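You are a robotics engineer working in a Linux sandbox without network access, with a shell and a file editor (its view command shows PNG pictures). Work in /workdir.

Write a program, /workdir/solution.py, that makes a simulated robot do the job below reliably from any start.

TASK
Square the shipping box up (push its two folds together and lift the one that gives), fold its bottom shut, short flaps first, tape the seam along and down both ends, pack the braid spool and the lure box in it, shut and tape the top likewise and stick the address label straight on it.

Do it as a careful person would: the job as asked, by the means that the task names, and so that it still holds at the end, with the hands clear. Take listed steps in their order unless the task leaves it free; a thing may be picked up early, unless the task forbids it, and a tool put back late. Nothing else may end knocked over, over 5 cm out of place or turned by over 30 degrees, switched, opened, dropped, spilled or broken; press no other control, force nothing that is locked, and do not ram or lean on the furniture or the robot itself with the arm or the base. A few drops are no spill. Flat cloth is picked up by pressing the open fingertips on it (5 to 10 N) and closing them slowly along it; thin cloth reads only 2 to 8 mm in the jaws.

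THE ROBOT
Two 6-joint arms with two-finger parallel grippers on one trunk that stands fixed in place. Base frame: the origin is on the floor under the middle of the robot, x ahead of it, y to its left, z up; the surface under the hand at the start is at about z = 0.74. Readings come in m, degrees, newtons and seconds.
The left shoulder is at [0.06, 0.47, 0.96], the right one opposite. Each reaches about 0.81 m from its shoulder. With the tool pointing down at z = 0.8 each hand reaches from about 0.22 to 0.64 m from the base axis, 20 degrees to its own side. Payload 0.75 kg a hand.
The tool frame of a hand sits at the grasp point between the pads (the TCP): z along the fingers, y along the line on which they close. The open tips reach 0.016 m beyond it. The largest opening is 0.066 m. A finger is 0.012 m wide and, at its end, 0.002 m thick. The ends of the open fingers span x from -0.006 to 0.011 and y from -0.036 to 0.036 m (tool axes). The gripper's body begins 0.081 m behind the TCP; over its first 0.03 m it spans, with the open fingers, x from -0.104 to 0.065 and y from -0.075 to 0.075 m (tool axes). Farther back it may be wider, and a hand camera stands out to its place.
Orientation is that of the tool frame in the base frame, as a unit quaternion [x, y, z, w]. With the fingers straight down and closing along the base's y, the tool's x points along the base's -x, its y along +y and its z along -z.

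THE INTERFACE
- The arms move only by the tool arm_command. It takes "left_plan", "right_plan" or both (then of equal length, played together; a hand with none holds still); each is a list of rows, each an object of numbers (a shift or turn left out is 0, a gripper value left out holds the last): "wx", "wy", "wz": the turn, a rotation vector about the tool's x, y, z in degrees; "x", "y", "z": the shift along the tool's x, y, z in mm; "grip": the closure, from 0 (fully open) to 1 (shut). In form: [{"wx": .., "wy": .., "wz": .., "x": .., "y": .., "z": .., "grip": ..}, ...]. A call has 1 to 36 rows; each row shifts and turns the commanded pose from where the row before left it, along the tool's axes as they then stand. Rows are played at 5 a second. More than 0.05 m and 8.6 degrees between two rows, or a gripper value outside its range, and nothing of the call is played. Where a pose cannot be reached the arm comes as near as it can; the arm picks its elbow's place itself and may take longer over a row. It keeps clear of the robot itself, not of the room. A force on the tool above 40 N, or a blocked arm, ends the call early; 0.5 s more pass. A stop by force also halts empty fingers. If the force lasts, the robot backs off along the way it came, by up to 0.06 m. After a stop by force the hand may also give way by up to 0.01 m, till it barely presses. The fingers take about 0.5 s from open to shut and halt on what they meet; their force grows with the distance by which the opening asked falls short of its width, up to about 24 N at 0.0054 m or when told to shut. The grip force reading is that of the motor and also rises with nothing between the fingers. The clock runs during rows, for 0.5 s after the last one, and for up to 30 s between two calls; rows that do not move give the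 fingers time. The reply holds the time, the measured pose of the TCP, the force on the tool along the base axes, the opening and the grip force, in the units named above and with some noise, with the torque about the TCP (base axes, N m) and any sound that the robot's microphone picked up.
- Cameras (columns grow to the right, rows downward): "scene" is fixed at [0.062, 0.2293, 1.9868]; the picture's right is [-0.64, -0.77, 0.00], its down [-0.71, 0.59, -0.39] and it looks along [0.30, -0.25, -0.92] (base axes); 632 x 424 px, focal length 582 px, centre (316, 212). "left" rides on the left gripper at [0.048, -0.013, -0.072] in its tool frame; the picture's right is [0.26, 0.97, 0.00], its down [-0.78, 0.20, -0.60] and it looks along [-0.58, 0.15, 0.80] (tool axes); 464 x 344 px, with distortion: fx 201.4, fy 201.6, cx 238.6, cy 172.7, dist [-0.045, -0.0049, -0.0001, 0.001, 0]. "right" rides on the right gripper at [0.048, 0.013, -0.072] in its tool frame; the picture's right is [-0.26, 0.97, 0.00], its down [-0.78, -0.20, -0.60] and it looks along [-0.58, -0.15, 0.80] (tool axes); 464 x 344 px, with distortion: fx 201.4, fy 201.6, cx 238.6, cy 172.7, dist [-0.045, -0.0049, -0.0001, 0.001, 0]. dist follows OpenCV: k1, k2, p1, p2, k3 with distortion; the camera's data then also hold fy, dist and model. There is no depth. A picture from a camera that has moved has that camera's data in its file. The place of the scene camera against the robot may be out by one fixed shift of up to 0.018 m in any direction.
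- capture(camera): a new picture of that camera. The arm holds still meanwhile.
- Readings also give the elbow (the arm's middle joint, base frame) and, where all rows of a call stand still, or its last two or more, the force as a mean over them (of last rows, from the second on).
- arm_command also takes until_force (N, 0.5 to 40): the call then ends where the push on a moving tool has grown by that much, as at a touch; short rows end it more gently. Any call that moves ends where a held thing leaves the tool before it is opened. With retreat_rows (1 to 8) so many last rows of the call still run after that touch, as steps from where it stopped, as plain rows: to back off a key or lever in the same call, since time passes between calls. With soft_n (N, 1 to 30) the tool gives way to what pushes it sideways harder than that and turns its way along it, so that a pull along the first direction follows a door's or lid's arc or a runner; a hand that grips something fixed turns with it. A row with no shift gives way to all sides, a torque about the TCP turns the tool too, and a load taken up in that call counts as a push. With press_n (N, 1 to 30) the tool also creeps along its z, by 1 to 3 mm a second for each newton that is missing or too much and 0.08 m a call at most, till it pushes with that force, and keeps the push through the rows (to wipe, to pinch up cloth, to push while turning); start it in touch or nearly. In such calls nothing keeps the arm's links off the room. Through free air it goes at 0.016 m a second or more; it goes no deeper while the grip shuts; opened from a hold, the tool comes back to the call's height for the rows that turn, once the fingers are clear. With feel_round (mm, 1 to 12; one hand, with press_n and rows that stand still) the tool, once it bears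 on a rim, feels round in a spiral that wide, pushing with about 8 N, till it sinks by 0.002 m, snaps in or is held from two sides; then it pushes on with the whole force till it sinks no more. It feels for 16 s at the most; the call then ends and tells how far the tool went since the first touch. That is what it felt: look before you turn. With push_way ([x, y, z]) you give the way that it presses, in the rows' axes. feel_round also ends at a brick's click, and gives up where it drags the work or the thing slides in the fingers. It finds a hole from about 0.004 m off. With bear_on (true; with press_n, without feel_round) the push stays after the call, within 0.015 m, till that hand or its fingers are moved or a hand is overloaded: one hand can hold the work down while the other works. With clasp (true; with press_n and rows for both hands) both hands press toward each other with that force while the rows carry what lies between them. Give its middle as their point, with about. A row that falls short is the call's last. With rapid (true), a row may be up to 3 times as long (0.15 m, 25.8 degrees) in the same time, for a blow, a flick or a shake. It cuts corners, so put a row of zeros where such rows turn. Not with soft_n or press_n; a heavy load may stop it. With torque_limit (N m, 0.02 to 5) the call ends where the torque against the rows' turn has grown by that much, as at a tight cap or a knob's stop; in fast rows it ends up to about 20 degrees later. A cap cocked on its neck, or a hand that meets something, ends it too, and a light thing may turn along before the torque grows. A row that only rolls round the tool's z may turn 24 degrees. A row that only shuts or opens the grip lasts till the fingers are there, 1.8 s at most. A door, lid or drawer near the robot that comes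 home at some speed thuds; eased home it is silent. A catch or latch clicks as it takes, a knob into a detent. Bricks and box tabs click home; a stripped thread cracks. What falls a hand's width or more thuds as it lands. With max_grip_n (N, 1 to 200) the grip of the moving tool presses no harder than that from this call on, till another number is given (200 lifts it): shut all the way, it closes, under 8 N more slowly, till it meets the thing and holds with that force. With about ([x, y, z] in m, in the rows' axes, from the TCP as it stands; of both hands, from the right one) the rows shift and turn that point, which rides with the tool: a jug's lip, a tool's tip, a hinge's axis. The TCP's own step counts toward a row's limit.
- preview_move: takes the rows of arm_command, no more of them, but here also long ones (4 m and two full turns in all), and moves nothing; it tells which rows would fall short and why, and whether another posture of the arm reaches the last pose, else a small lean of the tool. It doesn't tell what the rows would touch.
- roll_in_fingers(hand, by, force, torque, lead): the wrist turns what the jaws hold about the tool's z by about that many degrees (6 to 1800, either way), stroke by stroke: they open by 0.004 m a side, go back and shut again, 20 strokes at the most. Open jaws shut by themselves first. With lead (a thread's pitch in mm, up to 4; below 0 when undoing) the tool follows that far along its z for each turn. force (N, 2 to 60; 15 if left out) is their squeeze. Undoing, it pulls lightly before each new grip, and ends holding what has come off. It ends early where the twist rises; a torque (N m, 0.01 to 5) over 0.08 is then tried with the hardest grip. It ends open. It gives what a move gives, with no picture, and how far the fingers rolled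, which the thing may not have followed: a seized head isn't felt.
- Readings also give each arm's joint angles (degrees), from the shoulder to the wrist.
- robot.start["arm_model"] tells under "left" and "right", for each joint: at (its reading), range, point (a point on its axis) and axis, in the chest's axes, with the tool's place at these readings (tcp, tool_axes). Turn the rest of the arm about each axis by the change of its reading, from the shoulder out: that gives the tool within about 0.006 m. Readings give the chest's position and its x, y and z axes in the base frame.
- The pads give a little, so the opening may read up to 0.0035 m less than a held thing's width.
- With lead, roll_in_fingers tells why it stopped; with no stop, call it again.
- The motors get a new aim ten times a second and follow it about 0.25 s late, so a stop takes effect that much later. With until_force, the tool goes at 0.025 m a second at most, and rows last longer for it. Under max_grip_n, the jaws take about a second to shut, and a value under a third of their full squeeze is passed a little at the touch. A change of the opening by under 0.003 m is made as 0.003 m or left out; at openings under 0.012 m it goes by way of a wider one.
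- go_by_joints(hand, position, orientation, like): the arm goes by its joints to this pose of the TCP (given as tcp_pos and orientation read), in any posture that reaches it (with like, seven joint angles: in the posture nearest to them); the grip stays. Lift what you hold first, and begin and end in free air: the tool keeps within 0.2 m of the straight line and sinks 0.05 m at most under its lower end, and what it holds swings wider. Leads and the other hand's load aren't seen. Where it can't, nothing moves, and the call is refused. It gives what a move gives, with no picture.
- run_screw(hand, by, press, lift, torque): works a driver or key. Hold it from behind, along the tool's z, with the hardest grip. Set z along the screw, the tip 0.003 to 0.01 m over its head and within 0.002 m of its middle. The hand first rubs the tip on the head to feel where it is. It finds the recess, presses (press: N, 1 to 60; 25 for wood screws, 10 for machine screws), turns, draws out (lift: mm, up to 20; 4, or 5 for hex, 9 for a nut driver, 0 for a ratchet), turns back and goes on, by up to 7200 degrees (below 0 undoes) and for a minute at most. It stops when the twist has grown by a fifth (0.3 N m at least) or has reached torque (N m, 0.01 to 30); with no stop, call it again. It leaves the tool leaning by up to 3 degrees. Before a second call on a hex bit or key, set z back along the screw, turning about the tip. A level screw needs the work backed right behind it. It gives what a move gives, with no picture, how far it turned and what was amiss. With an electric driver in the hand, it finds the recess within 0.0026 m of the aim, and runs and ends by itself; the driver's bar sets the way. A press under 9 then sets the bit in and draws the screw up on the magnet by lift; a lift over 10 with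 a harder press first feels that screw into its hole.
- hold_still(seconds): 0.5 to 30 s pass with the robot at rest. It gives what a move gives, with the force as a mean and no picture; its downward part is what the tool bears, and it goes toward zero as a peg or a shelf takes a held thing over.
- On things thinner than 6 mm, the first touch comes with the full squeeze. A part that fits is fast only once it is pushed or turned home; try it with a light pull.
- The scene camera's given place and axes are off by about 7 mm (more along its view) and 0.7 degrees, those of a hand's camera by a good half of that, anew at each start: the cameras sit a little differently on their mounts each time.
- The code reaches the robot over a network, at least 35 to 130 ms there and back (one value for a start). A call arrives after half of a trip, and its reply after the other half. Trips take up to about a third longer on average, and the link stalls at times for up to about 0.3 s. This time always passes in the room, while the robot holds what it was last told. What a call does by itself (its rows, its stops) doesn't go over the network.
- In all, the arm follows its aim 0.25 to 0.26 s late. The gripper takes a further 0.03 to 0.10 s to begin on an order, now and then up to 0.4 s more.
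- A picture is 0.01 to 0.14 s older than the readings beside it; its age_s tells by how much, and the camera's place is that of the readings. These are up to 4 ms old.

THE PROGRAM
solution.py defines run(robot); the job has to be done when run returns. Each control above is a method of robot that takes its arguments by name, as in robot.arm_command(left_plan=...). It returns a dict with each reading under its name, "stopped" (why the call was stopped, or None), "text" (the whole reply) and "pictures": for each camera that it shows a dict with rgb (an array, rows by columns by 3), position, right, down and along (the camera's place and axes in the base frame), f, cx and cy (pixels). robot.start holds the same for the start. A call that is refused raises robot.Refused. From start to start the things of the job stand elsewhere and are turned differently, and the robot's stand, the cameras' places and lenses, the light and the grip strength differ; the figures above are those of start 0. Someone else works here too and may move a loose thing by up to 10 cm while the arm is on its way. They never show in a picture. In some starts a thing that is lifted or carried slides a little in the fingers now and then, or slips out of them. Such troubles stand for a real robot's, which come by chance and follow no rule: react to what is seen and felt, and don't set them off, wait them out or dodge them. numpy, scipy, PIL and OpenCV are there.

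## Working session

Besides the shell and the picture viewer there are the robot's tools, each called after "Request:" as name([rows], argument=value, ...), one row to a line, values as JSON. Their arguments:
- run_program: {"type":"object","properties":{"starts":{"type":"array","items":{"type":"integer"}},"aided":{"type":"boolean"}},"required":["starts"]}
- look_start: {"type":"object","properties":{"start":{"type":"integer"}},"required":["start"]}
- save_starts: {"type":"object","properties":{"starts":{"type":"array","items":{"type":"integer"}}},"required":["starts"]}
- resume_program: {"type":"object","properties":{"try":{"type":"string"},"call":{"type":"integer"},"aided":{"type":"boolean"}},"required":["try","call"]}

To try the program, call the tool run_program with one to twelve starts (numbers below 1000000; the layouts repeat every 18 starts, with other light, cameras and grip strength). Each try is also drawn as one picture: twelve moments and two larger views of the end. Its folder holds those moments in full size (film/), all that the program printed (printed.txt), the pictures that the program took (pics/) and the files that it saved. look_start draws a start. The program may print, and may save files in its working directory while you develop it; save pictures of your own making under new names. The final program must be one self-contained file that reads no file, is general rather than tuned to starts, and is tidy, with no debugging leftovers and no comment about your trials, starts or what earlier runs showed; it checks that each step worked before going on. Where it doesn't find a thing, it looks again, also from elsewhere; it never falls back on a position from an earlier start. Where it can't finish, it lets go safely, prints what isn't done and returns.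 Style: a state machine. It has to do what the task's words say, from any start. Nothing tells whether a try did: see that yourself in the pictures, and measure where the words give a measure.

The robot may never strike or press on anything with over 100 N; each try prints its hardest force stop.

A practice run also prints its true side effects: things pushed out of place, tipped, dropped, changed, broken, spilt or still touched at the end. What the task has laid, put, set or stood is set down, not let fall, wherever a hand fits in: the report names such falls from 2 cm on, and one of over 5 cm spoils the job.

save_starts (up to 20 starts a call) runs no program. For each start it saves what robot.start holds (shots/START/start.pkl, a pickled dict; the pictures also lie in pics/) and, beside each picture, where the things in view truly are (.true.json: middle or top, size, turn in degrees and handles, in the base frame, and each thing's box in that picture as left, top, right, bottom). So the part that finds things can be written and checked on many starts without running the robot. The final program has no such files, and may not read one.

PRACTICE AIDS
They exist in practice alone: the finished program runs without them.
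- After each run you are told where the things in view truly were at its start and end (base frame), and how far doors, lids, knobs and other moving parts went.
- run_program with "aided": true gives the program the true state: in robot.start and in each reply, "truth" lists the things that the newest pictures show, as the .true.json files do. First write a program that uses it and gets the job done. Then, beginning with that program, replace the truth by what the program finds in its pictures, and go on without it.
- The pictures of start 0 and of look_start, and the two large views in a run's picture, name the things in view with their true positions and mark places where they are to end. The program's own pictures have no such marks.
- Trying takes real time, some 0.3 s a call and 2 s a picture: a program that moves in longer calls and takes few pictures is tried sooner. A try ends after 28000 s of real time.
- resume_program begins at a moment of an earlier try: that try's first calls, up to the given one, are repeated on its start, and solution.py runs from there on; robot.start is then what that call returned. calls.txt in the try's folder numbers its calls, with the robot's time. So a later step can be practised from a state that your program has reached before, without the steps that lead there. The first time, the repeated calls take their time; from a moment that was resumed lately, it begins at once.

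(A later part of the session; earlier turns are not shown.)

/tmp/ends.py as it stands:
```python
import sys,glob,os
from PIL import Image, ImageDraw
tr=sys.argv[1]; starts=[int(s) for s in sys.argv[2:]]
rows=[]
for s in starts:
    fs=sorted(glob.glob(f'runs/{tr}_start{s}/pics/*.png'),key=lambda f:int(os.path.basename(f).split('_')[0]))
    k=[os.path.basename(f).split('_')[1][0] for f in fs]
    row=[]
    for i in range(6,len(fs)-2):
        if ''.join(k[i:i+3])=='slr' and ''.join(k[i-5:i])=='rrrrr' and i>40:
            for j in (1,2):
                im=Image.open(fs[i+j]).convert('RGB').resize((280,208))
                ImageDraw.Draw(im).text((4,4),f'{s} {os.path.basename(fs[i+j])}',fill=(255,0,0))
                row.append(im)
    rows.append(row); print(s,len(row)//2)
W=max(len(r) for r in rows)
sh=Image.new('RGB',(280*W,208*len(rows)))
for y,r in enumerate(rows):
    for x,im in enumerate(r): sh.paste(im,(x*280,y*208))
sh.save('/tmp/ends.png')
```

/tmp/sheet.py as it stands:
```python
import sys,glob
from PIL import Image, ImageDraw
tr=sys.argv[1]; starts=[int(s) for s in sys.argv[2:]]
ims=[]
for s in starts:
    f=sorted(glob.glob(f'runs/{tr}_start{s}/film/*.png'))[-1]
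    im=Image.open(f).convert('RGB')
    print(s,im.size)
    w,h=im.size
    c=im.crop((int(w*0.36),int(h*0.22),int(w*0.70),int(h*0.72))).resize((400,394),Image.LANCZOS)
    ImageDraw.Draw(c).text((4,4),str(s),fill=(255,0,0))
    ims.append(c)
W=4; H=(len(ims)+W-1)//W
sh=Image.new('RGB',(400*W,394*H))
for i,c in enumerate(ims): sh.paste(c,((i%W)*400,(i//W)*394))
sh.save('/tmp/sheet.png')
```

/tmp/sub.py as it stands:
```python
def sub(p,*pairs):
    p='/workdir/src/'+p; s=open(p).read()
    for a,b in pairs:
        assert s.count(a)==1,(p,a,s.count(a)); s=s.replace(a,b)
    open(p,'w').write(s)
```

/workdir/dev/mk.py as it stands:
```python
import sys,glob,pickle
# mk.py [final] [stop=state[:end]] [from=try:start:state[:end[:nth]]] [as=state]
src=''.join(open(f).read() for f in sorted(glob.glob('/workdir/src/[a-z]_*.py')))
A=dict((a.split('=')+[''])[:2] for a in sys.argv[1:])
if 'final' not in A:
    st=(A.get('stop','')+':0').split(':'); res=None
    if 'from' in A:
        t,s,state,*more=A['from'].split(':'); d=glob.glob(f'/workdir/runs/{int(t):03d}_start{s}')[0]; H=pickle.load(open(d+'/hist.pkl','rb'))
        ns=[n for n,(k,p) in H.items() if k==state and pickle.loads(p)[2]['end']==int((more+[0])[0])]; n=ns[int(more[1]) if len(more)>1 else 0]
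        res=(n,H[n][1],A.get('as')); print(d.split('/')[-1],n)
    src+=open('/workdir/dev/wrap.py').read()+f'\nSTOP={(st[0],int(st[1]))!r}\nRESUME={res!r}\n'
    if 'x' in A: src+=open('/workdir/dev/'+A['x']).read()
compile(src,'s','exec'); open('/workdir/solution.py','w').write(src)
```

```bash
cd /workdir && cat src/c_poses.py
```

```text
# ------------------------------------------------------------------------ poses at the work

PARK = {'left': (V(0.30, 0.42, 1.05), DOWN), 'right': (V(0.30, -0.52, 1.08), DOWN)}
CAMERA_AT = {'left': V(0.048, -0.013, -0.072), 'right': V(0.048, 0.013, -0.072)}
CAMERA_ALONG = {'left': V(-0.58, 0.15, 0.80), 'right': V(-0.58, -0.15, 0.80)}
TIP_EDGE = V(0.008, 0, 0.016)
PUSH_ROOM = np.array([(x * (0.136 if y < 0.21 else 0.055), side * y, 0.012) for side in (1, -1)
                      for x in np.linspace(-1, 1, 7) for y in np.linspace(0.085, 0.245, 5)])
TRUNK = blocks([slab(-0.2, 0.19, -0.3, 0.3, 0, 0.838)])


def look(hand, target, R, distance, above=14):
    """The pose with the tool axes R whose camera sees the target so many degrees above its middle."""
    along = CAMERA_ALONG[hand]
    return target - R @ (unit(rot(np.cross(Z, along), -above) @ along) * distance + CAMERA_AT[hand]), R


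def blank_hold(hand, box, aside, z):
    """Shut fingers on the flat box; the left ones so far aside, toward their arm."""
    if hand == 'left':
        return at(box.on_front(-0.035, aside, z), box.axes @ lean(V(-0.4, 1, 0), 35, rot(Z, -68) @ DOWN))
    return at(box.on_back(-0.02, -0.06, z), box.axes @ lean(V(0, -1, 0), 15, rot(Z, 68) @ DOWN))


def fold_push(hand, box, out=0.0, up=0.0):
    """Both open fingertips so far outside a fold of the lying box, and so far up from just under it.
    The hand leans out as far as it must to clear the wall and to reach there."""
    side, fold = (1, box.on_front(0, 0.12, -0.004)) if hand == 'left' else (-1, box.on_back(0, -0.12, -0.01))
    way = side * box.axes[:, 1]
    least = max(box.corner - math.degrees(way[2]) - 47, 5) if hand == 'left' else 14
    for leaning in np.linspace(least, 42, 15):
        pose = at(fold + out * way + (up + 0.0001 * (leaning - 14)) * Z, facing(-way, -leaning), TIP_EDGE)
        if stretch(hand, pose) < REACH - 0.008:
            break
    return pose


def slid(box, corner):
    """Where the lying box has slid to at a corner angle. The left hand goes on only once the push has eased."""
    _, y, z = box.middle
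    square = box.moved((0.44, np.clip(-0.31, y - 0.07, y), z), rot(Z, 6))
    return box.toward(square, np.interp(corner, (max(box.corner, 48), 94), (0, 1.05)))


def pushed_open(box, corner):
    """The lying box at a corner angle. Near square its left fold rises, to keep the hand there above loose things."""
    level = box.opened(corner)
    tipped = level.moved(level.middle, box.axes @ rot(X, 0.28 * max(corner - 68, 0)))
    tipped.middle += level.on_front(0, -0.12) - tipped.on_front(0, -0.12)
    return tipped


def push_place(box, solids, enough):
    """The flat box at the nearest place where it and the hands at its folds have room."""
    def footprint(one):
        return one.middle + PUSH_ROOM @ one.axes.T

    def room(goal):
        hands = [fold_push(hand, goal, 0.025) for hand in HANDS]
        hands.append(fold_push('left', pushed_open(slid(goal, 85), 85), 0.008))
        points = np.vstack([footprint(goal), *map(hand_points, hands)])
        free = min(clearance(points, solids), farthest + enough - footprint(goal)[:, 0].max(), enough)
        upright = min(-hands[0][1][2, 2], 0.98)
        return 1000 * free + 100 * upright - 60 * np.linalg.norm(footprint(goal) - footprint(box), axis=1).max()
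    farthest = max(0.6, footprint(box)[:, 0].max())
    return max((box.moved((x, box.middle[1] + aside, box.middle[2]), rot(Z, yaw)) for x in np.linspace(0.4, 0.48, 9)
                for aside in np.linspace(-0.1, 0.1, 41) for yaw in range(-8, 13, 4)), key=room)


def back_pinch(box, splay, radius=0.073):
    out = box.axes @ V(-cosd(splay), 0, sind(splay))
    return box.on_back(-0.051, 0.08, 0.002) + radius * out, frame_x(-out, -box.axes[:, 1])


def astride_flap(box):
    """The open right hand round the back flap of the lying box, as low as the trunk allows."""
    pinch = back_pinch(box, 35)
    return shifted(pinch, -np.clip(pinch[0][2] - 0.848, 0.026, 0.034) * Z)


def front_pinch(box, splay, radius=0.062):
    out = box.axes @ V(-cosd(splay), 0, -sind(splay))
    return box.on_front(-0.051, -0.08, -0.002) + radius * out, frame_x(-out, -box.axes[:, 1])


def clear_splay(box):
    """How far the left hand leans out on the front flap to clear the right one on the back flap."""
    return max(60 - 0.85 * box.corner, 14)


def flap_pinch(hand, box, splay):
    """A hand on its long flap of the standing box."""
    return front_pinch(box, splay, 0.068) if hand == 'left' else back_pinch(box, splay, 0.068)


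def back_brace(rim, z, splay=0.0):
    """The half-open right hand astride the back flap: one fingertip outside its foot, one on the far short flap.
    Higher up, it keeps the flap's edge between the fingers."""
    m, S = rim
    return at(m + S @ V(0.06, -0.071 - (0.17 + sind(splay)) * np.clip(z, 0, 0.085), z),
              lean(S[:, 0], 5, frame_x(-Z, -S[:, 0])))


def short_push(rim, end, inward, z, leaning):
    m, S = rim
    out = S[:, 0] * end
    R = lean(-S[:, 1], 5, lean(out, leaning, rot(Z, -35 if end > 0 else 25) @ frame_y(-Z, -S[:, 0])))
    return at(m + out * (0.12 - inward) + Z * z, R)


def short_sweep(rim, end):
    """Shut fingers fold a short flap in, and on down into the box so that it stays level."""
    path = []
    for fold in range(-25, 126, 6):
        radius = 0.058 - max(fold, 0) * 0.00002
        path.append(short_push(rim, end, radius * sind(fold) - 0.004 * max(0, cosd(fold)),
                               radius * cosd(fold) - 0.002, 19 + 6 * max(0, 1 - fold / 90)))
    deeper = [short_push(rim, end, 0.034, -0.052, 10), short_push(rim, end, 0.014, -0.06, 6)]
    return path + chain(path[-1], deeper, 0.005)


def long_push(rim, side, fold, z=0.0):
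    """Shut fingers on the outside of a long flap: the left hand's on the front one (side 1)."""
    m, S = rim
    out = S[:, 1] * side
    if side > 0:
        R = lean(out, 26, lean(-S[:, 0], 28, frame_x(-Z, 0.6 * out - S[:, 0])))
    else:
        R = lean(out, 38 - 0.3 * min(0, fold) + 0.1 * max(fold, 0), lean(S[:, 0], 18, frame_x(-Z, out)))
    return at(m - 0.052 * S[:, 0] + out * (0.086 - 0.062 * sind(fold) + 0.004 * max(0, cosd(fold)))
              + Z * (0.003 + 0.062 * cosd(fold) + z), R)


def facing(toward, leaning):
    """Tool axes with the wrist and its camera leaning toward a level direction."""
    return lean(toward, leaning, frame_x(-Z, toward))


def wrist_toward(point, toward, leaning):
    return at(point, facing(toward, leaning))


def straddle(rim, across, z):
    """The open left hand with a fingertip on each long flap."""
    m, S = rim
    return wrist_toward(m + S @ V(0.01, across, z), rot(Z, -28) @ -S[:, 0], 45)


def side_hold(rim, z):
    """The left hand on the front flap, clear of the seam."""
    m, S = rim
    return wrist_toward(m + S @ V(-0.03, 0.058, z), rot(Z, 18) @ S[:, 1], 42)


def clasp(hand, key, gap=0.0):
    """Open fingertips on a long wall. The key gives the point between the hands, the box's yaw, its turn
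    about the line between the hands, and each hand's slant. Only tips that stand nearly square grip the card."""
    across = rot(Z, key[3]) @ Y
    out, roll, slant = (across, -12, key[5]) if hand == 'left' else (-across, 30, key[6])
    up = rot(across, key[4] + roll) @ Z
    point = key[:3] + out * (0.087 + gap) + (0.006 * out + 0.02 * Z * (hand == 'left')) * abs(sind(slant))
    return at(point, frame_x(-out * cosd(slant) - up * sind(slant), up))


def end_look(hand, rim):
    """A hand's camera looks at its end of the box."""
    m, S = rim
    if hand == 'left':
        return look(hand, m + S @ V(-0.12, 0, -0.02), facing(S @ unit(V(-1, 0.3, 0)), 25), 0.24, 20)
    return look(hand, m + S @ V(0.12, 0, -0.02), facing(S @ unit(V(1, -0.5, 0)), 22), 0.2, 25)


def nudge(hand, rim, out, z, along=0.0):
    """An open hand with both fingertips before its long wall, so far out from the seam."""
    m, S = rim
    side, fingers = (1, V(0.175, -0.436, -0.883)) if hand == 'left' else (-1, V(0, 0.276, -0.961))
    return at(m + S @ V(along, side * out, z), frame_x(unit(fingers), side * S[:, 1]))


def label_pinch(point, along, pitch, slant):
    """The fingers above and below the label's end, which runs on `along` and downward by `pitch`."""
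    return at(point, frame_y(along * cosd(pitch) - Z * sind(pitch), -Z) @ rot(Y, -slant))


def label_look(rim):
    m, S = rim
    return look('right', m + 0.03 * S[:, 1], facing(S @ unit(V(0.5, -1, 0)), 0), 0.24, 14)


def dab(point, S):
    return wrist_toward(point, S @ unit(V(0.5, -1, 0)), 12)


def item_grip(place, offset, turned, leaning, tilt, aside):
    """The left hand on an item, so far from its middle; it leans so much more than it must, and tilts to one side."""
    toward = rot(Z, turned) @ place[1][:, 0]
    point = place[0] - offset * toward + aside * np.cross(Z, toward) + 0.015 * Z
    return at(point, rot(toward, tilt) @ facing(toward, 25 + leaning))


def roomiest(item, place, solids, enough):
    """The manner of gripping an item that has the most room, to the blocks and to the arm's limits."""
    def room(manner):
        pose = item_grip(place, item.offset, *manner)
        free = 1000 * min(clearance(hand_points(pose) + up * Z, solids) for up in (0, 0.025, 0.05))
        limits = min(margin('left', pose), margin('left', shifted(pose, 0.15 * Z)))
        awry = 0.025 * (manner[1] ** 2 + manner[2] ** 2) + 400 * abs(manner[3])
        return min(free, 2 * limits, enough) + 0.1 * min(free, 25) + 0.05 * limits - awry
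    play = (0.056 - item.width) / 2
    manners = itertools.product(range(0, 360, item.symmetry), (0, 7, 14), range(-21, 22, 7), {0, play, -play})
    return max(manners, key=room)


def way_out(bulk, place, grip, solids):
    """The level shift after which a gripped item and the hand rise past the blocks with room to spare."""
    middle, _, half = bulk
    rim = np.array([middle + half * (x, y, 1) for x in np.linspace(-1, 1, 7) for y in (-1, 1)])
    points = np.vstack([place[0] + rim @ place[1].T, hand_points(grip)])

    def room(by):
        free = min(clearance(points + by + up * Z, solids) for up in np.arange(0, 0.1, 0.02))
        return min(free, 0.015, margin('left', shifted(grip, by)) / 500) - 0.2 * np.linalg.norm(by)
    return max((rot(Z, angle) @ X * far for far in (0, 0.015, 0.03, 0.045) for angle in range(0, 360, 45)), key=room)


def gun_axes(S, tilt):
    """The gun's axes over the seam, nose down, tilted so far toward the seam's near end."""
    return rot(S[:, 1], -tilt) @ np.column_stack([-Z, S[:, 0], -S[:, 1]])


def gun_tool(G, pitch):
    return frame_y(G @ V(cosd(pitch), 0, -sind(pitch)), -G[:, 1])


def gun_grip(gun, raised, tip=V(0.004, 0, -0.018)):
    """Upright fingers on the handle of the gun, which is raised so many degrees about its nose."""
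    p, G = gun
    return at(p + G @ (NOSE + rot(Y, raised) @ (tip - NOSE)), gun_tool(G, 90))


def gun_by_end(gun, raised, turned=0.0):
    """Upright fingers on the handle's end, where the gun can swing through between them. They drag its nose."""
    p, R = gun_grip(gun, raised, V(-0.055, 0, 0))
    return within_reach('right', (p - 0.014 * Z - 0.04 * cosd(raised) * gun[1][:, 0], rot(Z, turned) @ R))


def gun_aloft(gun):
    """The hand with the gun, high up on the line from the shoulder to the gun's place."""
    out = unit((gun[0] - SHOULDER['right']) * V(1, 1, 0))
    return SHOULDER['right'] + 0.34 * out + 0.11 * Z, gun_tool(gun[1], 90)


def grippable(gun):
    """The gun's pose, turned a little where the wrist's last joint would not reach it."""
    p, G = gun
    off = wrap(heading(G[:, 0]) - heading(p - SHOULDER['right']))
    return p, rot(Z, math.copysign(max(abs(off), 10), off + 2) - off) @ G
```

```bash
cd /workdir && python3 dev/mk.py final && awk 'length>120{print FILENAME": "FNR}' solution.py; python3 -m pyflakes solution.py 2>&1 | head; grep -n -i -E "start [0-9]|trial|debug|truth|pickle|open\(" solution.py | head; wc solution.py; python3 - <<'E'
import ast,re
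s=open('/workdir/solution.py').read()
t=ast.parse(s)
names=set()
for n in ast.walk(t):
    if isinstance(n,(ast.FunctionDef,ast.ClassDef)): names.add(n.name)
for n in t.body:
    if isinstance(n,ast.Assign):
        for x in ast.walk(n.targets[0]):
            if isinstance(x,ast.Name): names.add(x.id)
for n in sorted(names):
    if len(re.findall(r'\b'+n+r'\b',s))<2: print('unused',n)
E
cat dev/S; ls /tmp/sheet.py /tmp/ends.py /tmp/sub.py
```

```text
python3.13: No module named pyflakes
993:def pushed_open(box, corner):
1008:        hands.append(fold_push('left', pushed_open(slid(goal, 85), 85), 0.008))
1517:            self.box = pushed_open(slid(box, reached), corner)
1543:    def check_open(self):
  2260  12888 107799 solution.py
#!/usr/bin/env python3
# S try : one summary per start
import sys,glob,re,itertools
for d in sorted(glob.glob(f'/workdir/runs/{int(sys.argv[1]):03d}_start*'),key=lambda d:int(d.split('start')[1])):
    if len(sys.argv)>2 and d.split('start')[1] not in sys.argv[2:]: continue
    L=open(d+'/log.txt').read().split('\n'); out=[]; n=''
    for l in L:
        if l.startswith('#'): n=l.split()[0]
        if l.startswith('=='): w=l.split(); out.append(''.join(x[:2].title() for x in w[1].split('_'))+w[6])
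        m=re.search(r'SING. -?\d+|LIM. -([3-9]|\d\d)',l)
        if m: out.append('('+m[0].replace(' ','')+')')
        if '!!' in l:
            if 'heard' in l:
                h=set(re.findall(r'[a-z]+',l.split('heard')[1]))-{'rip','snap'}
                if h: out.append('('+n+','.join(h)+')')
            if 'None' not in l or 'reach' in l: out.append('('+n+l[7:75]+')')
        if 'TAPE' in l: out.append('(T'+','.join(l.split()[2:])[:-3]+')')
        if 'TROUBLE' in l: out.append('('+l.strip()[:60]+')')
    print(d.split('start')[1]+':',' '.join(k for k,_ in itertools.groupby(out)),n,'|',open(d+'/printed.txt').read().strip()[-200:].replace('\n',' '))
/tmp/ends.py
/tmp/sheet.py
/tmp/sub.py
```

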